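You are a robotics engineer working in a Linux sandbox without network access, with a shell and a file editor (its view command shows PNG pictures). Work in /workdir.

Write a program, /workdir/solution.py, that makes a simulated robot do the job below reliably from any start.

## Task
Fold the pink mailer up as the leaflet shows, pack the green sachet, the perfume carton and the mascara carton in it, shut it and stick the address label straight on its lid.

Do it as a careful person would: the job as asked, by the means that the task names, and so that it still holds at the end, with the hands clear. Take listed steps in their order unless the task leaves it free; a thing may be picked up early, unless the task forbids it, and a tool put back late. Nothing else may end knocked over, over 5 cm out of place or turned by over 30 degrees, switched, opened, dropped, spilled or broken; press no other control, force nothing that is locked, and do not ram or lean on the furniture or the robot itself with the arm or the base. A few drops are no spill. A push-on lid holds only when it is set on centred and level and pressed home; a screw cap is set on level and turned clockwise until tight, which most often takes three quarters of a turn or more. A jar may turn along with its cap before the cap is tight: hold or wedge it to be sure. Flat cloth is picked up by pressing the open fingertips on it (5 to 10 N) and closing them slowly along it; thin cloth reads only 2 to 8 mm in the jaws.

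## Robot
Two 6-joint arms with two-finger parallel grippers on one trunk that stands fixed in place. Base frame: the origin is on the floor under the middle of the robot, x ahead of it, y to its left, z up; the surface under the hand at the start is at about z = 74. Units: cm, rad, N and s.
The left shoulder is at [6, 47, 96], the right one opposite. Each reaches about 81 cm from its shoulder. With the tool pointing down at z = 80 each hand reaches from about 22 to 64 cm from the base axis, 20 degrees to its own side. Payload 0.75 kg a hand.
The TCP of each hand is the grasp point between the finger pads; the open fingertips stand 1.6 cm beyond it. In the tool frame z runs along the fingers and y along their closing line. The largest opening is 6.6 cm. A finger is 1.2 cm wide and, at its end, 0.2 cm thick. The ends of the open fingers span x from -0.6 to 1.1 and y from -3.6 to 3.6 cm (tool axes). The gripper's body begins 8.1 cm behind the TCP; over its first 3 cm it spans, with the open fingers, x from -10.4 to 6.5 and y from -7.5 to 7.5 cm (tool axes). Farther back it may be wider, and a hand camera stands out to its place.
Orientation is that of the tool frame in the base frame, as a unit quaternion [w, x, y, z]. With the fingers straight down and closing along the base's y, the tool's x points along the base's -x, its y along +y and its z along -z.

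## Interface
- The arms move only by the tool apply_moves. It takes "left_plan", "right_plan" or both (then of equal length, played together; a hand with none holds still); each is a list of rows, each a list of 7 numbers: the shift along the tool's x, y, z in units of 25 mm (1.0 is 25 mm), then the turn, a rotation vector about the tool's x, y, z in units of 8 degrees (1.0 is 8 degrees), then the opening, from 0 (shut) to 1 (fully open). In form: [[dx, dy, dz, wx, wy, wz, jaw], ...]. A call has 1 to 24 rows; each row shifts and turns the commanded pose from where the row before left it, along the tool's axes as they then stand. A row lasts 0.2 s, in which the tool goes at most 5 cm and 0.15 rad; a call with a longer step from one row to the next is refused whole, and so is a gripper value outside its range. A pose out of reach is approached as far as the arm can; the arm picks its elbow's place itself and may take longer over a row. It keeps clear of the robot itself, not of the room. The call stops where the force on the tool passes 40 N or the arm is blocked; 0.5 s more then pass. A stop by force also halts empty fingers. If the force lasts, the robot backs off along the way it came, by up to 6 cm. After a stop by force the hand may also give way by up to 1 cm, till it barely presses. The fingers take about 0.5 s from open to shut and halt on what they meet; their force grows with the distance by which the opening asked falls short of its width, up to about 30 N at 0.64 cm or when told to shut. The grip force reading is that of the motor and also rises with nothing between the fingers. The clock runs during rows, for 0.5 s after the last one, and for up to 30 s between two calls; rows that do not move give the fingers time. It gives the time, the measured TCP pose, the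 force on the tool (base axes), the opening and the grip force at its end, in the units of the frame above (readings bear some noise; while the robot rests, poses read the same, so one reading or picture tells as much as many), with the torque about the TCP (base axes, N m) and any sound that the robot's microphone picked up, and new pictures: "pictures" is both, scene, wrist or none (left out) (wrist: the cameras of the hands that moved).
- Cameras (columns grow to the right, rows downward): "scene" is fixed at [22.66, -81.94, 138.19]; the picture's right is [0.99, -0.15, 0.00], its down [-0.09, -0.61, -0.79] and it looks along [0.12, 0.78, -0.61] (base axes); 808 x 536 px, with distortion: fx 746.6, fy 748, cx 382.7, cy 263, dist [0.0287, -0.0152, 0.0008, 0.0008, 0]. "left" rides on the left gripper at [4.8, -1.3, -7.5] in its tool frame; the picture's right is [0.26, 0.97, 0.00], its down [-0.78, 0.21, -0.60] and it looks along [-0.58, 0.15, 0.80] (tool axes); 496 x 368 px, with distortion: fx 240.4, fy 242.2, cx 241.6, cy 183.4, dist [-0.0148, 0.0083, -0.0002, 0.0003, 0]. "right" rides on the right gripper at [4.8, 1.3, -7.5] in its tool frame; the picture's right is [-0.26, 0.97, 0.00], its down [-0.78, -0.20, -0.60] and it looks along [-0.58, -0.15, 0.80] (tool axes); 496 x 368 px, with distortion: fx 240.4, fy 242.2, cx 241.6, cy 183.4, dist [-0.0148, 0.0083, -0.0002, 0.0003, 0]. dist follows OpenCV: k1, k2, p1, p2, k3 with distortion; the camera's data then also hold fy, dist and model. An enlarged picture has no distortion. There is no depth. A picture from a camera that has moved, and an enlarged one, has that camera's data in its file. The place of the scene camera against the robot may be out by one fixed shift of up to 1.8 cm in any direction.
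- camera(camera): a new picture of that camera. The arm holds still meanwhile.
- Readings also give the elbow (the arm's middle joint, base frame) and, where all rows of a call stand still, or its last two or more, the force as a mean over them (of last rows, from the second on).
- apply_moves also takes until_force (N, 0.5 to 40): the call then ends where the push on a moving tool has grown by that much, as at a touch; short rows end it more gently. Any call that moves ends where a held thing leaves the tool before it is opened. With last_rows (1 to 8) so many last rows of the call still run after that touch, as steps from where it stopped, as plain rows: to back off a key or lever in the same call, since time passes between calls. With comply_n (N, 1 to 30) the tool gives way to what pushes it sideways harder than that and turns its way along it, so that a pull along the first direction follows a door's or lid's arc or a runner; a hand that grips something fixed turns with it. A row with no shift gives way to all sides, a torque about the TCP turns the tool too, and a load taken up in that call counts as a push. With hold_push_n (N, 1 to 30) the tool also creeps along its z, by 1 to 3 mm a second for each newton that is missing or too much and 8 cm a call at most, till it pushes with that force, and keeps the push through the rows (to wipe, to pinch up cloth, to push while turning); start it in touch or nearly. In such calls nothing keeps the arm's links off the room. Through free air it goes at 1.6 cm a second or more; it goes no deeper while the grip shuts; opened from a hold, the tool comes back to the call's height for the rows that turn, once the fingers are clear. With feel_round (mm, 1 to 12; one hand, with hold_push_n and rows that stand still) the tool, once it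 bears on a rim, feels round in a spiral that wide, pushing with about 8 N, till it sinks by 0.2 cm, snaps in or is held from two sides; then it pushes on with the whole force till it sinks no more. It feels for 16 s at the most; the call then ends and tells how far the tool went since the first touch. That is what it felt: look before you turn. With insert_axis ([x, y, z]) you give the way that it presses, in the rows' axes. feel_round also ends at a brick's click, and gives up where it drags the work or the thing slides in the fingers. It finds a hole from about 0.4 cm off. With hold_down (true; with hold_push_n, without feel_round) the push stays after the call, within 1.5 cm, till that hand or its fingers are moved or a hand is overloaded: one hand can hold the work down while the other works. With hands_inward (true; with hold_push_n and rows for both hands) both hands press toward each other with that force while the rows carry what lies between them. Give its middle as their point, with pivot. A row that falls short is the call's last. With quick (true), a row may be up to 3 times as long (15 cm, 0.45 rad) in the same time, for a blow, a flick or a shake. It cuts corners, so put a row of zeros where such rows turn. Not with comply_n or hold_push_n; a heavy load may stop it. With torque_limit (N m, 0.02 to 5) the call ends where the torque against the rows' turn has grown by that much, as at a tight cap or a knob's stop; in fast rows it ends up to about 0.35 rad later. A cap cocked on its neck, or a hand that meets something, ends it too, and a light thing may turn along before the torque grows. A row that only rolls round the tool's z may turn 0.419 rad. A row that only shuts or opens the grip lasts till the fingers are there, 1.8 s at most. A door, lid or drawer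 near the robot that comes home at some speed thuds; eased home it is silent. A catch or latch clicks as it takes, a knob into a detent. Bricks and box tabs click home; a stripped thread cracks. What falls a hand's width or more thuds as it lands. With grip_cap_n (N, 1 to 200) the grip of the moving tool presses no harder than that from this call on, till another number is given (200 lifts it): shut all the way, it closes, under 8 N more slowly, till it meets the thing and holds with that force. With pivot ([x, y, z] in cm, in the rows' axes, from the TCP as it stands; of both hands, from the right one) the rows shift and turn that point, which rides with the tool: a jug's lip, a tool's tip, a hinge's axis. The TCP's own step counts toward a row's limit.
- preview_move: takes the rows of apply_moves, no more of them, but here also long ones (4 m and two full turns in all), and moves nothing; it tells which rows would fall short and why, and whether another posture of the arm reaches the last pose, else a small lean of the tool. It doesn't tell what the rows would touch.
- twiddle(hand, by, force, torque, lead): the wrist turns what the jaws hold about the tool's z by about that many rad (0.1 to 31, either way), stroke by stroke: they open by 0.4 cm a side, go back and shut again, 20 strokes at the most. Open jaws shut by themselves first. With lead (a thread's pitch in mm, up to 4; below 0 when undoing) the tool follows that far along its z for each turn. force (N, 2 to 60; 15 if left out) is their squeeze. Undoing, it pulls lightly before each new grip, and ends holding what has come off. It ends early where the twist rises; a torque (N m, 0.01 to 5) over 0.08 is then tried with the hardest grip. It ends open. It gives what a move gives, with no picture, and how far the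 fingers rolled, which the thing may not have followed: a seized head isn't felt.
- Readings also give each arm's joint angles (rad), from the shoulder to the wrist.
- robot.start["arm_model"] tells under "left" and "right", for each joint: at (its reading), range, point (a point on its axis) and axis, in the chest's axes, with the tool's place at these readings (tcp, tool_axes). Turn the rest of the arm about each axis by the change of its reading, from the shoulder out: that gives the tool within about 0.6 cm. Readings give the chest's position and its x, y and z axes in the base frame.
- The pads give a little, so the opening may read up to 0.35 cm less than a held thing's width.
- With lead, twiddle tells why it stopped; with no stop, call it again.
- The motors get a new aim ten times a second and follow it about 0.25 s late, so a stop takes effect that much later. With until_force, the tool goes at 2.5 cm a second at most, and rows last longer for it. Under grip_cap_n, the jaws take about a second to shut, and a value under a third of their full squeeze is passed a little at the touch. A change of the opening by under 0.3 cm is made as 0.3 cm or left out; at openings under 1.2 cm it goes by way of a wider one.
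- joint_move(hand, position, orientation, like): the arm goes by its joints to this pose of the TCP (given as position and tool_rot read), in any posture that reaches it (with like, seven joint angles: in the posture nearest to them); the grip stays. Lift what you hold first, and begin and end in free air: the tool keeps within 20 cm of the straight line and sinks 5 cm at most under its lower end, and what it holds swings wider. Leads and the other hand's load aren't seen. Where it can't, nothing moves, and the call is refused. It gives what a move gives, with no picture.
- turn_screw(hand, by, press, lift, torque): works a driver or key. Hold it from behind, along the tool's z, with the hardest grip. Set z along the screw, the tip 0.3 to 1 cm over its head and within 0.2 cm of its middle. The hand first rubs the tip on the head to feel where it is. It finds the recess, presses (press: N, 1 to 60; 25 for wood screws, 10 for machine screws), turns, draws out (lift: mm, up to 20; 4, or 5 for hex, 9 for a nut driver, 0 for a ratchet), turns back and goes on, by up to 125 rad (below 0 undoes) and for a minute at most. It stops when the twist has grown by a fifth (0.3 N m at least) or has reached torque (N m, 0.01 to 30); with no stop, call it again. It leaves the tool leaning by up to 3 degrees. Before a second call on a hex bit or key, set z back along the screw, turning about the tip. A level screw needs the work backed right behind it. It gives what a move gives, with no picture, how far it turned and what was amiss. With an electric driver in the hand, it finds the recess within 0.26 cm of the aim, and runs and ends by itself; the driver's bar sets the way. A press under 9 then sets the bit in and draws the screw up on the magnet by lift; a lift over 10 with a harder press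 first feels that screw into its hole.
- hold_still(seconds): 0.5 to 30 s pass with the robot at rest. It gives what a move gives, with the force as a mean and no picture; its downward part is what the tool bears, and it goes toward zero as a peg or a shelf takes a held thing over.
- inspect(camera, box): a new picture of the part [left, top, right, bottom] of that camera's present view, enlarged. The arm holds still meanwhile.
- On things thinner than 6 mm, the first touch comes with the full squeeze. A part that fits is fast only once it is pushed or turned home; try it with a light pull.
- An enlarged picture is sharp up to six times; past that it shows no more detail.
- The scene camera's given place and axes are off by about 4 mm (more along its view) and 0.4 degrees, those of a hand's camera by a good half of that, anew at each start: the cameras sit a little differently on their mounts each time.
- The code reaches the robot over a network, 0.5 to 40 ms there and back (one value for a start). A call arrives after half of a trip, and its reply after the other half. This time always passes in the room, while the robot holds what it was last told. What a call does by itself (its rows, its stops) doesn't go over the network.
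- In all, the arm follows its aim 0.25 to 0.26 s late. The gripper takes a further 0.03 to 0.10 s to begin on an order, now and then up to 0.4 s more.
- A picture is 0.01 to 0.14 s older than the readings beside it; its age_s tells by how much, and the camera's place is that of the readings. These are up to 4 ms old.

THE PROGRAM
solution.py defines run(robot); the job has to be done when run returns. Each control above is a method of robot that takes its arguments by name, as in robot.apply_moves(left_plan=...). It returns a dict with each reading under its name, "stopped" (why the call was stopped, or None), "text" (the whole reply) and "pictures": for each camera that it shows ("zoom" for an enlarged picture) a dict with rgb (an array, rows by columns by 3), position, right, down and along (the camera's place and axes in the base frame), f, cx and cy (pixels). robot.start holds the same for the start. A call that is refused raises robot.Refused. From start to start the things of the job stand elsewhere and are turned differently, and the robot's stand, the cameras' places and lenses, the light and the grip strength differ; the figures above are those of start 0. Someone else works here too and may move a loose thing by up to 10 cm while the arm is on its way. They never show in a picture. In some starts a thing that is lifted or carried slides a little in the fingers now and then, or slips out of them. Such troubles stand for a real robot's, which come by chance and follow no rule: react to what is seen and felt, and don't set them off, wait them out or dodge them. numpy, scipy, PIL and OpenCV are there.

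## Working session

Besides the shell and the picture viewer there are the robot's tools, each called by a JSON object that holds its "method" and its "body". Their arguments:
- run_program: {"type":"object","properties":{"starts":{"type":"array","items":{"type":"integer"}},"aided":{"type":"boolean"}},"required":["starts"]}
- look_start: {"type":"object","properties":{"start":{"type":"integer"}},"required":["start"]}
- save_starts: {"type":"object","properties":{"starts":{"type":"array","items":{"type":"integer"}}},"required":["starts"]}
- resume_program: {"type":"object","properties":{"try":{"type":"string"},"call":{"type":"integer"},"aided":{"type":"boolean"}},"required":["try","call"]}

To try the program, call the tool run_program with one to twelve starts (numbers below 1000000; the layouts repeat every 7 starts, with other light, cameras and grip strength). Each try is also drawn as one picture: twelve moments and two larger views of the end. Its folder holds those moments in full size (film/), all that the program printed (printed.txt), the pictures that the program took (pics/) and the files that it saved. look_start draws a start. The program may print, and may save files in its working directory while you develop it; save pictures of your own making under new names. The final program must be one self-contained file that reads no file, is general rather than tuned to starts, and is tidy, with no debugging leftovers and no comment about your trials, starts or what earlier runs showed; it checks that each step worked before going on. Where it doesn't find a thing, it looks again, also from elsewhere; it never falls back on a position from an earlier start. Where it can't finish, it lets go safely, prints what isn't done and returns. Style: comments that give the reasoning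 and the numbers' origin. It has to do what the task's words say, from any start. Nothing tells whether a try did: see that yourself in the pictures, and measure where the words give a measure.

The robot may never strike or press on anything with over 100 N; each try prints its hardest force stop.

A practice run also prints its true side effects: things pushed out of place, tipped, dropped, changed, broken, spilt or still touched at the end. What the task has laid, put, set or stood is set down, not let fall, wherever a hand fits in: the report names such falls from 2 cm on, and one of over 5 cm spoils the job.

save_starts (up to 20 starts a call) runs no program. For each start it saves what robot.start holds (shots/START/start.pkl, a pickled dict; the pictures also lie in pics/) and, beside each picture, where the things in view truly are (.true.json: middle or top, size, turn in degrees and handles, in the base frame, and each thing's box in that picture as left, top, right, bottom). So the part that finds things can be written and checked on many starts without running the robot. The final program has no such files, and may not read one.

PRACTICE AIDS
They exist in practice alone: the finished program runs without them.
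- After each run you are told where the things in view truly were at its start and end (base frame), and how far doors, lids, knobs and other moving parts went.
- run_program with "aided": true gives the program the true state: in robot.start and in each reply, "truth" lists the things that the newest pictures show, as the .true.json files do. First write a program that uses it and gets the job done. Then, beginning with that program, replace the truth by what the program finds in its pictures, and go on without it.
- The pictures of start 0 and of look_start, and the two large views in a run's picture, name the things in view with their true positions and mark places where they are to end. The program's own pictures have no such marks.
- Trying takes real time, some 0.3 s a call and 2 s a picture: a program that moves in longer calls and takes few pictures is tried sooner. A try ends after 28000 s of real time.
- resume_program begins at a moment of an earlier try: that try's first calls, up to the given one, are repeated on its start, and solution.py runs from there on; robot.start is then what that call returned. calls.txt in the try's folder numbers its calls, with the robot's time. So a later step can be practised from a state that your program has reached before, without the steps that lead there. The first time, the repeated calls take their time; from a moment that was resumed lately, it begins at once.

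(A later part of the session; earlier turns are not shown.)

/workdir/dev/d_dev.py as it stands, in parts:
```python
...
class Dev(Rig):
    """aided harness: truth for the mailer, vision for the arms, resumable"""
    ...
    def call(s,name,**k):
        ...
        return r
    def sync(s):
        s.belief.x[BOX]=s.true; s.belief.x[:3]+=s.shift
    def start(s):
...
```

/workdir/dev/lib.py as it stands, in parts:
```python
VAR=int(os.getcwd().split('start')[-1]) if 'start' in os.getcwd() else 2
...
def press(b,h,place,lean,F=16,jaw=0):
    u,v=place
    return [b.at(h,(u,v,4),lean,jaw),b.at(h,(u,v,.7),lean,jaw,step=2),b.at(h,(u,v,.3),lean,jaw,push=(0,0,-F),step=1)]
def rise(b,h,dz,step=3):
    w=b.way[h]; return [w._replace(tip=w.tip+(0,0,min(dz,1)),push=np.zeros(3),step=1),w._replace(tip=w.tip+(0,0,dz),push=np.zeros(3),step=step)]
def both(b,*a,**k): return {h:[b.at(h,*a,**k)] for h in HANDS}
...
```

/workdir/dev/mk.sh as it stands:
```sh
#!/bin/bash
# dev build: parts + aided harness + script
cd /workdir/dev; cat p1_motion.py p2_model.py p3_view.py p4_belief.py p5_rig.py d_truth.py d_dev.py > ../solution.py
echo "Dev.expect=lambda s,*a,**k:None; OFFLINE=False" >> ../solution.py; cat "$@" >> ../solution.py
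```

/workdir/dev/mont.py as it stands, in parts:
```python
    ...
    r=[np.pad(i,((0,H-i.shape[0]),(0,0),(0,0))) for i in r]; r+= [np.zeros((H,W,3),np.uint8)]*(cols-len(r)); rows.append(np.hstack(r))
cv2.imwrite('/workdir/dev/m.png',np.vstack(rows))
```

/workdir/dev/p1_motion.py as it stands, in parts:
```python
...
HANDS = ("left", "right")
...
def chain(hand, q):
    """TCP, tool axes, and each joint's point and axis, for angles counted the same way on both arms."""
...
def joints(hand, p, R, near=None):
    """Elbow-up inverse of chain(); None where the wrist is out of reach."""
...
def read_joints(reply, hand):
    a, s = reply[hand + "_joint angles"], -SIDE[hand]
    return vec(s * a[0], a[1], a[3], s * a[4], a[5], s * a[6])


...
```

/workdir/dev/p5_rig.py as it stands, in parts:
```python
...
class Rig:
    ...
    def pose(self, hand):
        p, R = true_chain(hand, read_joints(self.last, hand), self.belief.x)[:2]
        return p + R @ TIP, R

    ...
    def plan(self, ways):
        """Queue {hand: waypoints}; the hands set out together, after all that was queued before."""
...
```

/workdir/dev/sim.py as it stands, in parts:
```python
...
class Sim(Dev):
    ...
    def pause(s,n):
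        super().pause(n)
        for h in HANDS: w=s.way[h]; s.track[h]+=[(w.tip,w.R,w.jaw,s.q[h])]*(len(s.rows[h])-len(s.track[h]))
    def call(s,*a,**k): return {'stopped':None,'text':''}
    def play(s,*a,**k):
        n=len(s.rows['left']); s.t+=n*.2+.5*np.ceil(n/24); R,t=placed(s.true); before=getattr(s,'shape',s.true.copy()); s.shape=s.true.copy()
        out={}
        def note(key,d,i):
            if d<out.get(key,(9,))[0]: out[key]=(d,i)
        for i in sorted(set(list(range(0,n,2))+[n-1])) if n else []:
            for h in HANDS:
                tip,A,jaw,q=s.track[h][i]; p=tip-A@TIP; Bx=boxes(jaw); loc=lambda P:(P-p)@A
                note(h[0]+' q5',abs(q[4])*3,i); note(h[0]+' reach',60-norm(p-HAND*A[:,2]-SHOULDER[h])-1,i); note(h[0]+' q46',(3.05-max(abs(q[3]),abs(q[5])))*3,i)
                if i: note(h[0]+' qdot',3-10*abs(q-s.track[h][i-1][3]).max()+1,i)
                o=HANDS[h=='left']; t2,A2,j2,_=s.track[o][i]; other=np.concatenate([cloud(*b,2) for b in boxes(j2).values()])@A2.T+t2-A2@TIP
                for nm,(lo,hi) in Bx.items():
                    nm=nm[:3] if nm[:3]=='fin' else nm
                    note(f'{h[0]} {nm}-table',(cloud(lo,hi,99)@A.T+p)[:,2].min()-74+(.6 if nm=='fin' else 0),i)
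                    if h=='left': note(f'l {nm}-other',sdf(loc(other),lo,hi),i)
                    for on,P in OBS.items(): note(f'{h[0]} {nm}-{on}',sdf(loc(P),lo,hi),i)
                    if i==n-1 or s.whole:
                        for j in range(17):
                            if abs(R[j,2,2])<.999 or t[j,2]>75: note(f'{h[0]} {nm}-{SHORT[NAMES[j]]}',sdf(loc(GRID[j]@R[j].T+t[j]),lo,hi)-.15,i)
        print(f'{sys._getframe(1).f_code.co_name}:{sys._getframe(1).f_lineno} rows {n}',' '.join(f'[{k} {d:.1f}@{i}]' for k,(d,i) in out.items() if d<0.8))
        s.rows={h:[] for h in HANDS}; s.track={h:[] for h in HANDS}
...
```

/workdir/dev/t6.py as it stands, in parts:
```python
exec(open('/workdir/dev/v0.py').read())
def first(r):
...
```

{"method": "run_program", "body": {"starts": [2,9,16,23], "aided": true}}

```text
start 2: the program crashed; ended at 16 s after 6 calls; force stops 1, the hardest at 40 N; side effects: swap box is still touched; picture: runs/021_start2/film.png
truly, at the start (base frame, cm): pink mailer middle [37.0, -1.5, 74.1], turned -85.0 degrees; green sachet middle [46.6, -34.2, 78.4], turned -90.0 degrees; pink mailer inside top [37.4, -1.5, 74.3], turned -85.0 degrees; perfume carton middle [39.1, -34.2, 77.2], turned -87.0 degrees; mascara carton middle [31.6, -34.2, 77.2], turned -81.0 degrees; address label middle [38.8, 37.5, 81.5], turned -105.0 degrees; pink mailer left outer wall middle [35.8, 10.9, 74.1], turned to -0.0 degrees (shut 90.0, open 0.0); pink mailer left front ear middle [27.3, 9.2, 74.1], turned to -0.0 degrees (shut 90.0, open 0.0); pink mailer front wall middle [28.2, -2.3, 74.1], turned to 0.0 degrees (shut 90.0, open 0.0); pink mailer left wall top middle [35.5, 14.4, 74.1], turned to 0.0 degrees (shut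 90.0, open 0.0); pink mailer left back ear middle [44.6, 10.7, 74.1], turned to 0.0 degrees (shut 90.0, open 0.0); pink mailer back wall middle [45.7, -0.7, 74.1], turned to -0.0 degrees (shut 90.0, open 0.0); pink mailer left inner wall middle [35.2, 17.8, 74.1], turned to 0.0 degrees (shut 90.0, open 0.0); pink mailer right outer wall middle [38.1, -14.0, 74.1], turned to -0.0 degrees (shut 90.0, open 0.0); pink mailer right front ear middle [29.4, -13.7, 74.1], turned to -0.0 degrees (shut 90.0, open 0.0); pink mailer left lid wing middle [53.4, 10.5, 74.1], turned to 0.0 degrees (shut 90.0, open 0.0)
truly, at the end (base frame, cm): pink mailer middle [38.2, -1.5, 74.1], turned -87.0 degrees; green sachet middle [46.6, -34.2, 78.4], turned -90.0 degrees; pink mailer inside top [38.6, -1.5, 74.3], turned -87.0 degrees; perfume carton middle [39.1, -34.2, 77.2], turned -87.0 degrees; mascara carton middle [31.6, -34.2, 77.2], turned -81.0 degrees; address label middle [38.8, 37.5, 81.5], turned -105.0 degrees; pink mailer front wall middle [29.5, -2.0, 74.2], turned to 1.1 degrees (shut 90.0, open 0.0); pink mailer back wall middle [47.0, -1.0, 74.2], turned to 0.2 degrees (shut 90.0, open 0.0); pink mailer left front ear middle [28.9, 9.5, 74.2], turned to 0.3 degrees (shut 90.0, open 0.0); pink mailer left back ear middle [46.2, 10.5, 74.2], turned to 0.5 degrees (shut 90.0, open 0.0); pink mailer left outer wall middle [37.5, 11.0, 74.2], turned to 0.3 degrees (shut 90.0, open 0.0); pink mailer lid middle [55.6, -0.4, 74.2], turned to -0.3 degrees (shut 90.0, open 0.0); pink mailer right back ear middle [47.5, -12.4, 74.2], turned to 0.5 degrees (shut 90.0, open 0.0); pink mailer right front ear middle [30.2, -13.5, 74.2], turned to 0.0 degrees (shut 90.0, open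 0.0); pink mailer left wall top middle [37.2, 14.5, 74.2], turned to -0.2 degrees (shut 90.0, open 0.0); pink mailer right outer wall middle [39.0, -14.0, 74.2], turned to 0.6 degrees (shut 90.0, open 0.0)
truly, parts that move: pink mailer left outer wall turns from 90 (shut) to 0 (open) degrees: -0 at the start, -0 to 0.3 on the way, 0.3 at the end; pink mailer left front ear turns from 90 (shut) to 0 (open) degrees: -0 at the start, -0 to 0.3 on the way, 0.3 at the end; pink mailer front wall turns from 90 (shut) to 0 (open) degrees: 0 at the start, 0 to 1.1 on the way, 1.1 at the end; pink mailer left wall top turns from 90 (shut) to 0 (open) degrees: 0 at the start, -0.2 to 0 on the way, -0.2 at the end; pink mailer left back ear turns from 90 (shut) to 0 (open) degrees: 0 at the start, 0 to 0.5 on the way, 0.5 at the end; pink mailer back wall turns from 90 (shut) to 0 (open) degrees: -0 at the start, -0 to 0.2 on the way, 0.2 at the end; pink mailer left inner wall turns from 90 (shut) to 0 (open) degrees: 0 at the start, 0 to 0 on the way, 0 at the end; pink mailer right outer wall turns from 90 (shut) to 0 (open) degrees: -0 at the start, -0 to 0.6 on the way, 0.6 at the end
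1 2.9 l 3.9 13.0 16.0 F 6 -6 -1 w6.6; r 4.0 13.0 16.0 F -7 4 -0 w6.6;  | 37.0 -1.5 5.1
2 6.2 l 3.9 12.0 14.1 F 1 -1 2 w6.6; r 3.9 11.9 13.9 F 1 -2 2 w6.6;  | 37.0 -1.5 5.1
shift [0.44 0.42 0.01]
== mark cal call 2 t 6.2
3 11.7 l -8.1 4.5 6.3 F -2 9 -0 w6.6; r 4.0 -3.1 4.8 F -4 4 1 w0.0;  | 37.0 -1.5 5.1
4 12.8 l -9.6 3.0 4.8 F -2 9 1 w6.6;  | 37.0 -1.5 5.1
5 15.0 l -8.6 3.0 0.8 F -15 10 5 w6.6; r 4.2 -2.6 0.2 F 4 -0 18 w0.0;  | 37.0 -1.5 5.1
  !! ['right hand out of reach, approached as far as the arm can: row 3 (row 3: the arm would meet the other arm; short by 0.6 cm and 0.017 rad)', 'stopped in row 3 (right hand): the force on the tool passed its limit at 40 N (the readings are from after the stop); the commanded pose is now the measured one']
6 16.0 l -7.7 3.2 0.9 F -0 0 -1 w6.6; r 4.7 -2.4 0.2 F 1 -1 0 w0.0;  | 38.2 -1.5 3.4
Traceback (most recent call last):
  File "solution.py", line 748, in run
    {2:front,9:front,16:back,23:back}[int(os.environ.get('V',VAR))](b)
    ~~~~~~~~~~~~~~~~~~~~~~~~~~~~~~~~~~~~~~~~~~~~~~~~~~~~~~~~~~~~~~~^^^
  File "solution.py", line 714, in front
    b.play()
    ~~~~~~^^
  File "solution.py", line 578, in play
    raise Blocked(reply["stopped"])
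<run_path>.Blocked: stopped in row 3 (right hand): the force on the tool passed its limit at 40 N (the readings are from after the stop); the commanded pose is now the measured one

start 9: the program crashed; ended at 15 s after 6 calls; force stops 1, the hardest at 40 N; side effects: none; picture: runs/021_start9/film.png
truly, at the start (base frame, cm): pink mailer middle [37.0, -1.5, 74.1], turned -85.0 degrees; green sachet middle [46.6, -34.2, 78.4], turned -90.0 degrees; pink mailer inside top [37.4, -1.5, 74.3], turned -85.0 degrees; perfume carton middle [39.1, -34.2, 77.2], turned -87.0 degrees; mascara carton middle [31.6, -34.2, 77.2], turned -81.0 degrees; address label middle [38.8, 37.5, 81.5], turned -105.0 degrees; pink mailer left outer wall middle [35.8, 10.9, 74.1], turned to -0.0 degrees (shut 90.0, open 0.0); pink mailer left front ear middle [27.3, 9.2, 74.1], turned to -0.0 degrees (shut 90.0, open 0.0); pink mailer left wall top middle [35.5, 14.4, 74.1], turned to 0.0 degrees (shut 90.0, open 0.0); pink mailer front wall middle [28.2, -2.3, 74.1], turned to 0.0 degrees (shut 90.0, open 0.0); pink mailer left back ear middle [44.6, 10.7, 74.1], turned to 0.0 degrees (shut 90.0, open 0.0); pink mailer right inner wall middle [38.7, -20.9, 74.1], turned to 0.0 degrees (shut 90.0, open 0.0); pink mailer right wall top middle [38.4, -17.4, 74.1], turned to 0.0 degrees (shut 90.0, open 0.0); pink mailer back wall middle [45.7, -0.7, 74.1], turned to -0.0 degrees (shut 90.0, open 0.0); pink mailer left inner wall middle [35.2, 17.8, 74.1], turned to 0.0 degrees (shut 90.0, open 0.0); pink mailer right outer wall middle [38.1, -14.0, 74.1], turned to -0.0 degrees (shut 90.0, open 0.0)
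truly, at the end (base frame, cm): pink mailer middle [37.7, -1.6, 74.1], turned -86.0 degrees; green sachet middle [46.6, -34.2, 78.4], turned -90.0 degrees; pink mailer inside top [38.1, -1.6, 74.3], turned -86.0 degrees; perfume carton middle [39.1, -34.2, 77.2], turned -87.0 degrees; mascara carton middle [31.6, -34.2, 77.2], turned -81.0 degrees; address label middle [38.8, 37.5, 81.5], turned -105.0 degrees; pink mailer front wall middle [29.0, -2.2, 74.2], turned to 0.7 degrees (shut 90.0, open 0.0); pink mailer back wall middle [46.5, -1.0, 74.2], turned to 0.1 degrees (shut 90.0, open 0.0); pink mailer left front ear middle [28.3, 9.3, 74.2], turned to 0.2 degrees (shut 90.0, open 0.0); pink mailer left back ear middle [45.5, 10.5, 74.2], turned to 0.4 degrees (shut 90.0, open 0.0); pink mailer left outer wall middle [36.8, 10.9, 74.2], turned to 0.6 degrees (shut 90.0, open 0.0); pink mailer lid middle [55.1, -0.3, 74.2], turned to -0.1 degrees (shut 90.0, open 0.0); pink mailer left wall top middle [36.6, 14.4, 74.2], turned to 0.0 degrees (shut 90.0, open 0.0); pink mailer right front ear middle [29.9, -13.7, 74.2], turned to 0.4 degrees (shut 90.0, open 0.0); pink mailer right back ear middle [47.2, -12.4, 74.2], turned to 0.1 degrees (shut 90.0, open 0.0); pink mailer right outer wall middle [38.6, -14.1, 74.2], turned to 0.2 degrees (shut 90.0, open 0.0)
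truly, parts that move: pink mailer left outer wall turns from 90 (shut) to 0 (open) degrees: -0 at the start, -0 to 0.6 on the way, 0.6 at the end; pink mailer left front ear turns from 90 (shut) to 0 (open) degrees: -0 at the start, -0 to 0.2 on the way, 0.2 at the end; pink mailer left wall top turns from 90 (shut) to 0 (open) degrees: 0 at the start, 0 to 0 on the way, 0 at the end; pink mailer front wall turns from 90 (shut) to 0 (open) degrees: 0 at the start, 0 to 0.7 on the way, 0.7 at the end; pink mailer left back ear turns from 90 (shut) to 0 (open) degrees: 0 at the start, 0 to 0.4 on the way, 0.4 at the end; pink mailer right inner wall turns from 90 (shut) to 0 (open) degrees: 0 at the start, 0 to 0 on the way, 0 at the end; pink mailer right wall top turns from 90 (shut) to 0 (open) degrees: 0 at the start, 0 to 0 on the way, 0 at the end; pink mailer back wall turns from 90 (shut) to 0 (open) degrees: -0 at the start, -0 to 0.1 on the way, 0.1 at the end
1 2.5 l 4.0 13.2 16.0 F 6 -7 -1 w6.6; r 4.1 12.8 16.1 F -3 1 1 w6.6;  | 37.0 -1.5 5.1
2 5.8 l 3.9 12.0 14.2 F 2 0 2 w6.6; r 3.9 11.9 14.0 F 1 -1 3 w6.6;  | 37.0 -1.5 5.1
shift [0.62 0.35 0.01]
== mark cal call 2 t 5.8
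3 11.3 l -8.9 3.8 5.7 F -2 8 2 w6.6; r 4.1 -3.1 5.1 F -6 6 3 w0.0;  | 37.0 -1.5 5.1
4 12.2 l -9.6 3.1 5.0 F -3 8 1 w6.6;  | 37.0 -1.5 5.0
5 14.4 l -8.4 3.1 0.8 F -14 8 5 w6.6; r 4.0 -2.7 0.2 F 2 2 18 w0.0;  | 37.2 -1.5 5.0
  !! ['stopped in row 2 (right hand): the force on the tool passed its limit at 40 N (the readings are from after the stop); the commanded pose is now the measured one']
6 15.3 l -8.2 3.2 0.9 F -0 1 -0 w6.6; r 4.2 -2.9 0.5 F 4 -3 -1 w0.0;  | 37.7 -1.6 4.1
Traceback (most recent call last):
  File "solution.py", line 748, in run
    {2:front,9:front,16:back,23:back}[int(os.environ.get('V',VAR))](b)
    ~~~~~~~~~~~~~~~~~~~~~~~~~~~~~~~~~~~~~~~~~~~~~~~~~~~~~~~~~~~~~~~^^^
  File "solution.py", line 714, in front
    b.play()
    ~~~~~~^^
  File "solution.py", line 578, in play
    raise Blocked(reply["stopped"])
<run_path>.Blocked: stopped in row 2 (right hand): the force on the tool passed its limit at 40 N (the readings are from after the stop); the commanded pose is now the measured one

start 16: the program ran to its end; ended at 15 s after 6 calls; force stops 0; side effects: none; picture: runs/021_start16/film.png
truly, at the start (base frame, cm): pink mailer middle [37.0, -1.5, 74.1], turned -85.0 degrees; green sachet middle [46.6, -34.2, 78.4], turned -90.0 degrees; pink mailer inside top [37.4, -1.5, 74.3], turned -85.0 degrees; perfume carton middle [39.1, -34.2, 77.2], turned -87.0 degrees; mascara carton middle [31.6, -34.2, 77.2], turned -81.0 degrees; address label middle [38.8, 37.5, 81.5], turned -105.0 degrees; sample block middle [38.6, -34.2, 75.2], turned -90.0 degrees; pink mailer front wall middle [28.2, -2.3, 74.1], turned to 0.0 degrees (shut 90.0, open 0.0); pink mailer left front ear middle [27.3, 9.2, 74.1], turned to -0.0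 degrees (shut 90.0, open 0.0); pink mailer right inner wall middle [38.7, -20.9, 74.1], turned to 0.0 degrees (shut 90.0, open 0.0); pink mailer left outer wall middle [35.8, 10.9, 74.1], turned to -0.0 degrees (shut 90.0, open 0.0); pink mailer right wall top middle [38.4, -17.4, 74.1], turned to 0.0 degrees (shut 90.0, open 0.0); pink mailer left wall top middle [35.5, 14.4, 74.1], turned to 0.0 degrees (shut 90.0, open 0.0); pink mailer right front ear middle [29.4, -13.7, 74.1], turned to -0.0 degrees (shut 90.0, open 0.0); pink mailer left inner wall middle [35.2, 17.8, 74.1], turned to 0.0 degrees (shut 90.0, open 0.0); pink mailer back wall middle [45.7, -0.7, 74.1], turned to -0.0 degrees (shut 90.0, open 0.0)
truly, at the end (base frame, cm): pink mailer middle [36.6, -1.4, 74.1], turned -84.0 degrees; green sachet middle [46.6, -34.2, 78.4], turned -90.0 degrees; perfume carton middle [39.1, -34.2, 77.2], turned -87.0 degrees; mascara carton middle [31.6, -34.2, 77.2], turned -81.0 degrees; address label middle [38.8, 37.5, 81.5], turned -105.0 degrees; pink mailer left lid wing middle [52.9, 10.9, 74.3], turned to 3.7 degrees (shut 90.0, open 0.0); pink mailer right lid wing middle [55.1, -10.0, 74.4], turned to 5.8 degrees (shut 90.0, open 0.0); pink mailer left back ear middle [44.1, 10.9, 74.2], turned to 0.0 degrees (shut 90.0, open 0.0); pink mailer right back ear middle [46.5, -11.9, 74.2], turned to 0.0 degrees (shut 90.0, open 0.0); pink mailer lid middle [54.0, 0.4, 74.1], turned to -0.0 degrees (shut 90.0, open 0.0); pink mailer tuck flap middle [62.2, 1.3, 74.2], turned to 0.0 degrees (shut 90.0, open 0.0); pink mailer back wall middle [45.4, -0.5, 74.2], turned to 0.0 degrees (shut 90.0, open 0.0); pink mailer right outer wall middle [38.0, -13.8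, 74.2], turned to 0.0 degrees (shut 90.0, open 0.0); pink mailer left outer wall middle [35.3, 11.0, 74.2], turned to 0.0 degrees (shut 90.0, open 0.0); pink mailer right wall top middle [38.3, -17.3, 74.2], turned to -0.0 degrees (shut 90.0, open 0.0); pink mailer left wall top middle [35.0, 14.5, 74.2], turned to 0.0 degrees (shut 90.0, open 0.0)
truly, parts that move: pink mailer front wall turns from 90 (shut) to 0 (open) degrees: 0 at the start, 0 to 0 on the way, 0 at the end; pink mailer left front ear turns from 90 (shut) to 0 (open) degrees: -0 at the start, -0 to -0 on the way, -0 at the end; pink mailer right inner wall turns from 90 (shut) to 0 (open) degrees: 0 at the start, 0 to 0 on the way, 0 at the end; pink mailer left outer wall turns from 90 (shut) to 0 (open) degrees: -0 at the start, -0 to -0 on the way, 0 at the end; pink mailer right wall top turns from 90 (shut) to 0 (open) degrees: 0 at the start, 0 to 0 on the way, -0 at the end; pink mailer left wall top turns from 90 (shut) to 0 (open) degrees: 0 at the start, 0 to 0 on the way, 0 at the end; pink mailer right front ear turns from 90 (shut) to 0 (open) degrees: -0 at the start, -0 to -0 on the way, -0 at the end; pink mailer left inner wall turns from 90 (shut) to 0 (open) degrees: 0 at the start, 0 to 0 on the way, 0 at the end
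1 2.9 l 3.9 13.2 16.1 F 1 -2 3 w6.6; r 4.1 13.1 15.9 F -6 4 -0 w6.6;  | 37.0 -1.5 5.1
2 6.4 l 3.8 11.9 14.0 F 1 -1 2 w6.6; r 3.9 11.9 14.0 F 1 -0 2 w6.6;  | 37.0 -1.5 5.1
shift [0.67 0.43 0.  ]
== mark cal call 2 t 6.4
3 9.6 l 18.3 11.6 5.3 F -8 5 2 w6.6; r 18.9 11.7 5.1 F -12 5 1 w6.6;  | 37.0 -1.5 5.1
4 12.5 l 18.0 10.5 2.1 F -3 18 -2 w6.6; r 18.6 10.8 2.2 F 0 16 -3 w6.6; Lw=8 Rw=10 | 36.6 -1.7 4.8
5 14.0 l 14.4 5.1 4.6 F -3 1 -4 w6.6; r 14.8 3.3 4.9 F -11 6 0 w6.6; Lw=4 Rw=6 | 36.6 -1.4 6.0
6 15.1 l 18.3 10.7 5.6 F 10 -6 -3 w6.6; r 18.8 11.0 5.6 F 14 -6 -3 w6.6; Lw=4 Rw=6 | 36.6 -1.4 6.0
== mark wings call 6 t 15.1

start 23: the program crashed; ended at 12 s after 4 calls; force stops 0; side effects: swap box left dust is still touched; picture: runs/021_start23/film.png
truly, at the start (base frame, cm): pink mailer middle [37.0, -1.5, 74.1], turned -85.0 degrees; green sachet middle [46.6, -34.2, 78.4], turned -90.0 degrees; pink mailer inside top [37.4, -1.5, 74.3], turned -85.0 degrees; perfume carton middle [39.1, -34.2, 77.2], turned -87.0 degrees; mascara carton middle [31.6, -34.2, 77.2], turned -81.0 degrees; address label middle [38.8, 37.5, 81.5], turned -105.0 degrees; pink mailer left outer wall middle [35.8, 10.9, 74.1], turned to -0.0 degrees (shut 90.0, open 0.0); pink mailer front wall middle [28.2, -2.3, 74.1], turned to 0.0 degrees (shut 90.0, open 0.0); pink mailer left front ear middle [27.3, 9.2, 74.1], turned to -0.0 degrees (shut 90.0, open 0.0); pink mailer left wall top middle [35.5, 14.4, 74.1], turned to 0.0 degrees (shut 90.0, open 0.0); pink mailer back wall middle [45.7, -0.7, 74.1], turned to -0.0 degrees (shut 90.0, open 0.0); pink mailer left back ear middle [44.6, 10.7, 74.1], turned to 0.0 degrees (shut 90.0, open 0.0); pink mailer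 left inner wall middle [35.2, 17.8, 74.1], turned to 0.0 degrees (shut 90.0, open 0.0); pink mailer right outer wall middle [38.1, -14.0, 74.1], turned to -0.0 degrees (shut 90.0, open 0.0); pink mailer right front ear middle [29.4, -13.7, 74.1], turned to -0.0 degrees (shut 90.0, open 0.0); pink mailer right back ear middle [46.6, -12.2, 74.1], turned to 0.0 degrees (shut 90.0, open 0.0)
truly, at the end (base frame, cm): pink mailer middle [36.7, -1.9, 74.1], turned -84.0 degrees; green sachet middle [46.6, -34.2, 78.4], turned -90.0 degrees; pink mailer inside top [37.1, -1.9, 74.3], turned -84.0 degrees; perfume carton middle [39.1, -34.2, 77.2], turned -87.0 degrees; mascara carton middle [31.6, -34.2, 77.2], turned -81.0 degrees; address label middle [38.8, 37.5, 81.5], turned -105.0 degrees; pink mailer left lid wing middle [53.1, 10.2, 74.2], turned to 1.3 degrees (shut 90.0, open 0.0); pink mailer right lid wing middle [55.2, -10.7, 74.2], turned to 1.0 degrees (shut 90.0, open 0.0); pink mailer left back ear middle [44.3, 10.4, 74.2], turned to 0.0 degrees (shut 90.0, open 0.0); pink mailer right back ear middle [46.5, -12.5, 74.2], turned to 0.0 degrees (shut 90.0, open 0.0); pink mailer lid middle [54.1, -0.2, 74.2], turned to -0.0 degrees (shut 90.0, open 0.0); pink mailer tuck flap middle [62.3, 0.6, 74.2], turned to 0.0 degrees (shut 90.0, open 0.0); pink mailer back wall middle [45.5, -1.1, 74.1], turned to 0.0 degrees (shut 90.0, open 0.0); pink mailer left outer wall middle [35.5, 10.5, 74.2], turned to 0.0 degrees (shut 90.0, open 0.0); pink mailer left wall top middle [35.2, 14.0, 74.2], turned to -0.0 degrees (shut 90.0, open 0.0); pink mailer right outer wall middle [38.0, -14.4, 74.1], turned to 0.0 degrees (shut 90.0, open 0.0)
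truly, parts that move: pink mailer left outer wall turns from 90 (shut) to 0 (open) degrees: -0 at the start, -0 to -0 on the way, 0 at the end; pink mailer front wall turns from 90 (shut) to 0 (open) degrees: 0 at the start, 0 to 0 on the way, 0 at the end; pink mailer left front ear turns from 90 (shut) to 0 (open) degrees: -0 at the start, -0 to -0 on the way, -0 at the end; pink mailer left wall top turns from 90 (shut) to 0 (open) degrees: 0 at the start, 0 to 0 on the way, -0 at the end; pink mailer back wall turns from 90 (shut) to 0 (open) degrees: -0 at the start, -0 to -0 on the way, 0 at the end; pink mailer left back ear turns from 90 (shut) to 0 (open) degrees: 0 at the start, 0 to 0 on the way, 0 at the end; pink mailer left inner wall turns from 90 (shut) to 0 (open) degrees: 0 at the start, 0 to 0 on the way, 0 at the end; pink mailer right outer wall turns from 90 (shut) to 0 (open) degrees: -0 at the start, -0 to -0 on the way, 0 at the end
1 2.9 l 3.9 13.1 16.1 F 6 -7 -1 w6.6; r 3.9 12.9 16.0 F -7 3 0 w6.6;  | 37.0 -1.5 5.1
2 6.3 l 3.9 11.9 14.4 F 1 -1 2 w6.6; r 3.9 12.0 13.9 F 2 -1 2 w6.6;  | 37.0 -1.5 5.1
shift [ 0.66  0.09 -0.  ]
== mark cal call 2 t 6.3
3 9.4 l 18.4 11.3 5.5 F -9 7 2 w6.6; r 18.6 11.5 5.2 F -12 6 2 w6.6;  | 37.0 -1.5 5.1
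  !! ['stopped in row 12 (right hand): the arm was blocked (hand on something outside); the commanded pose is now the measured one']
4 12.2 l 18.1 10.5 1.6 F -1 1 1 w6.6; r 19.0 10.8 2.0 F 8 -2 0 w6.6;  | 36.7 -1.9 5.5
Traceback (most recent call last):
  File "solution.py", line 748, in run
    {2:front,9:front,16:back,23:back}[int(os.environ.get('V',VAR))](b)
    ~~~~~~~~~~~~~~~~~~~~~~~~~~~~~~~~~~~~~~~~~~~~~~~~~~~~~~~~~~~~~~~^^^
  File "solution.py", line 729, in back
    pry(b,18.4,8.18,5.37,((3,6,9,12,16,20),(30,40)),(85,25,90),4,{16:7,23:10}.get(VAR,7)); b.mark('wings'); b.expect(Lw=20,Rw=20)
    ~~~^^^^^^^^^^^^^^^^^^^^^^^^^^^^^^^^^^^^^^^^^^^^^^^^^^^^^^^^^^^^^^^^^^^^^^^^^^^^^^^^^^
  File "solution.py", line 682, in pry
    b.play()
    ~~~~~~^^
  File "solution.py", line 578, in play
    raise Blocked(reply["stopped"])
<run_path>.Blocked: stopped in row 12 (right hand): the arm was blocked (hand on something outside); the commanded pose is now the measured one
```

```bash
cd /workdir/dev
python - <<'EOF'
s=open('/workdir/dev/d_dev.py').read()
s=s.replace("    def sync(s):","""    log=[]
    def play(s,*a,**k):
        super().play(*a,**k)
        for h in HANDS:
            q=read_joints(s.last,h); s.log.append((s.n,h,joints(h,*s.command[h],q),q,s.last[h+'_wrist_force'],s.last[h+'_ft_torque'],tuple(s.way[h]),s.pose(h)[0],s.q[h].copy()))
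        pickle.dump(s.log,open('log.pkl','wb'))
    def sync(s):""")
open('/workdir/dev/d_dev.py','w').write(s)
EOF
cat > e5.py <<'EOF'
def run(robot):
    b=Dev(robot); b.verbose=False; b.start()
    place,lean={2:((16,19),(85,25,90)),9:((-9,19),(90,10,90))}[VAR]
    b.plan({h:press(b,h,place,lean,8) for h in HANDS}); b.play()
    for f in ((0,0,-14),(0,-1,-14),(0,-2.5,-14),(0,-4,-14),(0,-4,-14),(0,-2,-14),(0,0,-14),(0,2,-14),(0,4,-14),(0,0,-14),(2,0,-14),(4,0,-14),(0,0,-14),(-2,0,-14),(-4,0,-14),(0,0,-14),(0,0,-7),(0,0,-3)):
        b.plan(both(b,(*place,.1),lean,0,push=f)); b.pause(1); b.play()
    b.call('hold_still',seconds=3); b.pause(1); b.play()
    b.plan({h:rise(b,h,3) for h in HANDS}); b.play()
EOF
cat lib.py e5.py > _s.py; python sim.py _s.py 37,-1.5,5 | head -4; sed -i 's/else 2$/else int(os.environ.get("V",2))/' lib.py;  cat lib.py e5.py > _s.py; V=9 python sim.py _s.py 37,-1.5,5 | head -4; ./mk.sh _s.py
```

```text
start:24 rows 14 
run:33 rows 14 [r brkt-sachet 0.8@0]
run:35 rows 2 
run:35 rows 2 
start:24 rows 14 
run:33 rows 16 
run:35 rows 2 
run:35 rows 2 
```

{"method": "run_program", "body": {"starts": [2,9]}}

```text
start 2: the program ran to its end; ended at 32 s after 24 calls; force stops 0; side effects: none; picture: runs/022_start2/film.png
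truly, at the start (base frame, cm): pink mailer middle [37.0, -1.5, 74.1], turned -85.0 degrees; green sachet middle [46.6, -34.2, 78.4], turned -90.0 degrees; pink mailer inside top [37.4, -1.5, 74.3], turned -85.0 degrees; perfume carton middle [39.1, -34.2, 77.2], turned -87.0 degrees; mascara carton middle [31.6, -34.2, 77.2], turned -81.0 degrees; address label middle [38.8, 37.5, 81.5], turned -105.0 degrees; pink mailer left outer wall middle [35.8, 10.9, 74.1], turned to -0.0 degrees (shut 90.0, open 0.0); pink mailer left front ear middle [27.3, 9.2, 74.1], turned to -0.0 degrees (shut 90.0, open 0.0); pink mailer front wall middle [28.2, -2.3, 74.1], turned to 0.0 degrees (shut 90.0, open 0.0); pink mailer left wall top middle [35.5, 14.4, 74.1], turned to 0.0 degrees (shut 90.0, open 0.0); pink mailer left back ear middle [44.6, 10.7, 74.1], turned to 0.0 degrees (shut 90.0, open 0.0); pink mailer back wall middle [45.7, -0.7, 74.1], turned to -0.0 degrees (shut 90.0, open 0.0); pink mailer left inner wall middle [35.2, 17.8, 74.1], turned to 0.0 degrees (shut 90.0, open 0.0); pink mailer right outer wall middle [38.1, -14.0, 74.1], turned to -0.0 degrees (shut 90.0, open 0.0); pink mailer right front ear middle [29.4, -13.7, 74.1], turned to -0.0 degrees (shut 90.0, open 0.0); pink mailer left lid wing middle [53.4, 10.5, 74.1], turned to 0.0 degrees (shut 90.0, open 0.0)
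truly, at the end (base frame, cm): pink mailer middle [37.0, -1.5, 74.1], turned -85.0 degrees; green sachet middle [46.6, -34.2, 78.4], turned -90.0 degrees; pink mailer inside top [37.4, -1.5, 74.3], turned -85.0 degrees; perfume carton middle [39.1, -34.2, 77.2], turned -87.0 degrees; mascara carton middle [31.6, -34.2, 77.2], turned -81.0 degrees; address label middle [38.8, 37.5, 81.5], turned -105.0 degrees; pink mailer left lid wing middle [53.4, 10.5, 74.1], turned to 0.0 degrees (shut 90.0, open 0.0); pink mailer right lid wing middle [55.3, -10.4, 74.1], turned to 0.0 degrees (shut 90.0, open 0.0); pink mailer left back ear middle [44.6, 10.7, 74.1], turned to 0.0 degrees (shut 90.0, open 0.0); pink mailer right back ear middle [46.6, -12.2, 74.1], turned to 0.0 degrees (shut 90.0, open 0.0); pink mailer left inner wall middle [35.2, 17.8, 74.1], turned to 0.0 degrees (shut 90.0, open 0.0); pink mailer right inner wall middle [38.7, -20.8, 74.1], turned to 0.0 degrees (shut 90.0, open 0.0); pink mailer left wall top middle [35.5, 14.4, 74.1], turned to 0.0 degrees (shut 90.0, open 0.0); pink mailer right wall top middle [38.4, -17.4, 74.1], turned to 0.0 degrees (shut 90.0, open 0.0); pink mailer left outer wall middle [35.8, 10.9, 74.1], turned to -0.0 degrees (shut 90.0, open 0.0); pink mailer right outer wall middle [38.1, -14.0, 74.1], turned to -0.0 degrees (shut 90.0, open 0.0)
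truly, parts that move: pink mailer left outer wall turns from 90 (shut) to 0 (open) degrees: -0 at the start, -0 to -0 on the way, -0 at the end; pink mailer left front ear turns from 90 (shut) to 0 (open) degrees: -0 at the start, -0 to -0 on the way, -0 at the end; pink mailer front wall turns from 90 (shut) to 0 (open) degrees: 0 at the start, 0 to 0 on the way, 0 at the end; pink mailer left wall top turns from 90 (shut) to 0 (open) degrees: 0 at the start, 0 to 0 on the way, 0 at the end; pink mailer left back ear turns from 90 (shut) to 0 (open) degrees: 0 at the start, 0 to 0 on the way, 0 at the end; pink mailer back wall turns from 90 (shut) to 0 (open) degrees: -0 at the start, -0 to -0 on the way, -0 at the end; pink mailer left inner wall turns from 90 (shut) to 0 (open) degrees: 0 at the start, 0 to 0 on the way, 0 at the end; pink mailer right outer wall turns from 90 (shut) to 0 (open) degrees: -0 at the start, -0 to -0 on the way, -0 at the end
shift [37.41 -1.09  0.1 ]

start 9: the program ran to its end; ended at 32 s after 24 calls; force stops 0; side effects: none; picture: runs/022_start9/film.png
truly, at the start (base frame, cm): pink mailer middle [37.0, -1.5, 74.1], turned -85.0 degrees; green sachet middle [46.6, -34.2, 78.4], turned -90.0 degrees; pink mailer inside top [37.4, -1.5, 74.3], turned -85.0 degrees; perfume carton middle [39.1, -34.2, 77.2], turned -87.0 degrees; mascara carton middle [31.6, -34.2, 77.2], turned -81.0 degrees; address label middle [38.8, 37.5, 81.5], turned -105.0 degrees; pink mailer left outer wall middle [35.8, 10.9, 74.1], turned to -0.0 degrees (shut 90.0, open 0.0); pink mailer left front ear middle [27.3, 9.2, 74.1], turned to -0.0 degrees (shut 90.0, open 0.0); pink mailer left wall top middle [35.5, 14.4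, 74.1], turned to 0.0 degrees (shut 90.0, open 0.0); pink mailer front wall middle [28.2, -2.3, 74.1], turned to 0.0 degrees (shut 90.0, open 0.0); pink mailer left back ear middle [44.6, 10.7, 74.1], turned to 0.0 degrees (shut 90.0, open 0.0); pink mailer right inner wall middle [38.7, -20.9, 74.1], turned to 0.0 degrees (shut 90.0, open 0.0); pink mailer right wall top middle [38.4, -17.4, 74.1], turned to 0.0 degrees (shut 90.0, open 0.0); pink mailer back wall middle [45.7, -0.7, 74.1], turned to -0.0 degrees (shut 90.0, open 0.0); pink mailer left inner wall middle [35.2, 17.8, 74.1], turned to 0.0 degrees (shut 90.0, open 0.0); pink mailer right outer wall middle [38.1, -14.0, 74.1], turned to -0.0 degrees (shut 90.0, open 0.0)
truly, at the end (base frame, cm): pink mailer middle [37.0, -1.5, 74.1], turned -85.0 degrees; green sachet middle [46.6, -34.2, 78.4], turned -90.0 degrees; pink mailer inside top [37.4, -1.5, 74.3], turned -85.0 degrees; perfume carton middle [39.1, -34.2, 77.2], turned -87.0 degrees; mascara carton middle [31.6, -34.2, 77.2], turned -81.0 degrees; address label middle [38.8, 37.5, 81.5], turned -105.0 degrees; pink mailer right front ear middle [29.4, -13.7, 74.1], turned to -0.0 degrees (shut 90.0, open 0.0); pink mailer left front ear middle [27.3, 9.2, 74.1], turned to -0.0 degrees (shut 90.0, open 0.0); pink mailer left inner wall middle [35.2, 17.8, 74.1], turned to 0.0 degrees (shut 90.0, open 0.0); pink mailer right inner wall middle [38.7, -20.9, 74.1], turned to 0.0 degrees (shut 90.0, open 0.0); pink mailer right wall top middle [38.4, -17.4, 74.1], turned to 0.0 degrees (shut 90.0, open 0.0); pink mailer left wall top middle [35.5, 14.4, 74.1], turned to 0.0 degrees (shut 90.0, open 0.0); pink mailer right outer wall middle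 [38.1, -14.0, 74.1], turned to -0.0 degrees (shut 90.0, open 0.0); pink mailer left outer wall middle [35.8, 10.9, 74.1], turned to -0.0 degrees (shut 90.0, open 0.0); sample block middle [38.6, -34.2, 75.2], turned -90.0 degrees; pink mailer left back ear middle [44.6, 10.7, 74.1], turned to 0.0 degrees (shut 90.0, open 0.0)
truly, parts that move: pink mailer left outer wall turns from 90 (shut) to 0 (open) degrees: -0 at the start, -0 to -0 on the way, -0 at the end; pink mailer left front ear turns from 90 (shut) to 0 (open) degrees: -0 at the start, -0 to -0 on the way, -0 at the end; pink mailer left wall top turns from 90 (shut) to 0 (open) degrees: 0 at the start, 0 to 0 on the way, 0 at the end; pink mailer front wall turns from 90 (shut) to 0 (open) degrees: 0 at the start, 0 to 0 on the way, 0 at the end; pink mailer left back ear turns from 90 (shut) to 0 (open) degrees: 0 at the start, 0 to 0 on the way, 0 at the end; pink mailer right inner wall turns from 90 (shut) to 0 (open) degrees: 0 at the start, 0 to 0 on the way, 0 at the end; pink mailer right wall top turns from 90 (shut) to 0 (open) degrees: 0 at the start, 0 to 0 on the way, 0 at the end; pink mailer back wall turns from 90 (shut) to 0 (open) degrees: -0 at the start, -0 to -0 on the way, -0 at the end
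shift [37.58 -1.17  0.09]
```

```bash
cd /workdir/dev; cat > t8.py <<'EOF'
exec(open('/workdir/dev/v0.py').read())
np.set_printoptions(precision=1, suppress=True, linewidth=200)
allr=[]
for run in sys.argv[1:]:
    L=pickle.load(open(f'/workdir/runs/{run}/log.pkl','rb'))
    for h in HANDS:
        pr= run==sys.argv[1] and h=='left'
        for n,hh,qc,q,F,T,w,tip,qd in L[2:]:
            if hh!=h: continue
            p,R,pts,ax=chain(h,q); tau=-(np.cross(ax,(p-pts)/100)@np.array(F)+ax@np.array(T))
            allr.append((qc-q,tau))
            if pr: print(n,'push',w[3],'F',-np.array(F),'tip err',tip-w[0],'dq',(qc-q)*1e3,'tau',tau.round(2))
D=np.array([a for a,b in allr]);T=np.array([b for a,b in allr])
for j in range(6):
    A=np.c_[D[:,j],np.tanh(D[:,j]/.005),np.ones(len(D))]; c=np.linalg.lstsq(A,T[:,j],rcond=None)[0]; print(j,c.round(2).tolist(),np.std(A@c-T[:,j]).round(3), np.polyfit(D[:,j],T[:,j],1).round(2).tolist())
im=np.full((600,1500,3),255,np.uint8)
for j in range(6):
    sx,sy=abs(D[:,j]).max(),abs(T[:,j]).max(); ox,oy=250+500*(j%3),150+300*(j//3)
    cv2.line(im,(ox-230,oy),(ox+230,oy),(200,200,200)); cv2.line(im,(ox,oy-140),(ox,oy+140),(200,200,200)); cv2.putText(im,f'q{j+1} {sx*1e3:.0f} mrad {sy:.2f} Nm',(ox-230,oy-125),0,.5,(0,0,0))
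    for d,t in zip(D[:,j],T[:,j]): cv2.circle(im,(int(ox+230*d/sx),int(oy-140*t/sy)),2,(255,0,0),-1)
cv2.imwrite('/workdir/dev/m.png',im)
EOF
python t8.py 022_start2 022_start9
```

```text
2 push [0. 0. 0.] F [-1.4  1.2 -1.7] tip err [-0.1 -0.   0.1] dq [ 3.7  8.2  7.1  3.3 -6.   0.5] tau [-0.1  0.9  1.   0.3  0.  -0. ]
3 push [ 0.  0. -8.] F [ 4.6 -3.6 -8.9] tip err [-0.4  0.1 -0.5] dq [  0.2  14.4   3.6  28.4 -12.8  -3.3] tau [-0.5  3.4  0.2  0.2 -0.9  0.2]
4 push [  0.   0. -14.] F [  4.9  -1.5 -18.6] tip err [-0.4  0.1 -0.3] dq [  4.3  30.7  10.4  51.2 -11.7 -14.1] tau [ 0.5  8.5  3.   1.1 -1.   0.2]
5 push [  0.1  -1.  -14. ] F [  8.5  -4.2 -17.8] tip err [-0.4  0.1 -0.3] dq [ -4.6  32.3   9.6  29.3 -10.8 -10.7] tau [ 0.5  7.5  1.3  0.5 -1.5 -0.1]
6 push [  0.2  -2.5 -14. ] F [  5.9  -7.2 -19.6] tip err [-0.4  0.1 -0.3] dq [-19.5  31.7   8.4  14.  -12.   -9.7] tau [-1.5  8.6  2.2  0.1 -1.  -0.1]
7 push [  0.4  -4.  -14. ] F [  4.5 -10.2 -18.2] tip err [-0.5  0.  -0.3] dq [-35.4  29.1   7.2   3.7 -14.1 -12.6] tau [-3.2  7.8  1.8 -0.4 -0.9 -0.2]
8 push [  0.4  -4.  -14. ] F [  4.  -10.1 -18.4] tip err [-0.4  0.1 -0.3] dq [-37.4  29.1   7.2   3.7 -14.1 -10.6] tau [-3.3  8.   2.  -0.4 -0.8 -0.2]
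9 push [  0.2  -2.  -14. ] F [  4.   -5.7 -17.1] tip err [-0.4  0.1 -0.3] dq [-17.6  29.9   8.8  30.4 -13.9 -15.4] tau [-1.6  7.7  2.4  0.3 -0.6  0.1]
10 push [  0.   0. -14.] F [  6.9  -2.  -18.3] tip err [-0.4  0.1 -0.3] dq [  7.3  30.7  14.4  39.2 -13.7  -5.1] tau [ 0.9  8.1  2.3  1.  -1.2  0.1]
11 push [ -0.2   2.  -14. ] F [  3.7   3.5 -16.6] tip err [-0.4  0.  -0.3] dq [ 31.1  31.4  17.   52.9 -11.5  -8.9] tau [ 2.5  8.3  3.8  1.6 -0.6  0.2]
12 push [ -0.4   4.  -14. ] F [  4.    7.9 -18.8] tip err [-0.4  0.1 -0.3] dq [ 52.   34.2  18.6  67.6 -11.2 -12.6] tau [ 4.5  9.6  4.8  2.4 -0.8  0.3]
13 push [  0.   0. -14.] F [  4.4  -2.3 -18. ] tip err [-0.4  0.  -0.2] dq [ 11.3  32.7  15.4  23.2 -11.7 -12.1] tau [ 0.3  8.4  3.   0.6 -0.8 -0.1]
14 push [  2.    0.2 -14. ] F [  6.3  -1.7 -19.4] tip err [-0.4  0.1 -0.3] dq [ 22.1  29.2  12.3  35.6 -23.5 -11.1] tau [ 1.   8.7  2.7  0.9 -1.3  0.1]
15 push [  4.    0.4 -14. ] F [  8.5   0.2 -20. ] tip err [-0.4  0.1 -0.3] dq [ 36.9  27.7   9.2  40.1 -33.3 -13.2] tau [ 2.5  8.7  2.3  1.2 -1.8  0.1]
16 push [  0.   0. -14.] F [  0.8  -0.4 -19.5] tip err [-0.4  0.1 -0.4] dq [  7.3  30.7  12.4  37.2 -11.7 -15.1] tau [ 0.1  9.8  4.7  1.1 -0.3  0.1]
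17 push [ -2.   -0.2 -14. ] F [  0.8  -1.9 -17.8] tip err [-0.4  0.1 -0.2] dq [ -7.5  34.1  15.4  35.7  -1.9 -16.1] tau [-0.7  9.   4.3  0.8 -0.   0. ]
18 push [ -4.   -0.4 -14. ] F [ -1.   -4.7 -16.9] tip err [-0.4  0.1 -0.3] dq [-22.4  35.6  18.5  34.2   5.9 -14.1] tau [-2.5  8.7  4.3  0.4  0.4  0. ]
19 push [  0.   0. -14.] F [  5.5  -1.7 -20.3] tip err [-0.4  0.1 -0.3] dq [  7.3  30.7  14.4  39.2 -13.7 -14.1] tau [ 0.8  9.5  3.3  0.9 -1.  -0. ]
20 push [ 0.  0. -7.] F [  3.9  -4.  -11.2] tip err [-0.4  0.1 -0.3] dq [  2.3  14.8   3.9  16.4 -16.2 -14.2] tau [-0.6  4.5  0.8  0.1 -1.  -0. ]
21 push [ 0.  0. -3.] F [ 6.5 -4.6 -4.5] tip err [-0.3 -0.1 -0.3] dq [  0.3   5.8  -0.9  10.5 -11.4  -8.5] tau [-0.3  0.8 -1.7 -0.4 -1.2 -0.1]
23 push [ 0.  0. -3.] F [ 5.8 -3.1 -3.8] tip err [-0.2 -0.2 -0.2] dq [  0.3   5.8   1.1  12.5 -12.4  -8.5] tau [ 0.2  0.7 -1.4 -0.2 -1.  -0.1]
24 push [0. 0. 0.] F [-4.   0.9  4.4] tip err [-0.1 -0.4 -0.1] dq [ -0.4 -24.8   4.9  20.4  -3.8 -15.5] tau [-0.7 -1.6  0.2 -0.2  0.8 -0.1]
0 [87.01, -0.22, -0.02] 0.381 [79.5, -0.03]
1 [300.21, -2.93, 1.53] 1.507 [227.45, 0.59]
2 [164.73, 0.72, -0.76] 0.978 [183.75, -0.37]
3 [38.61, -0.08, -0.24] 0.318 [35.77, -0.24]
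4 [71.85, 0.14, 0.22] 0.386 [77.76, 0.18]
5 [-2.32, 0.03, 0.01] 0.096 [0.51, 0.0]
```

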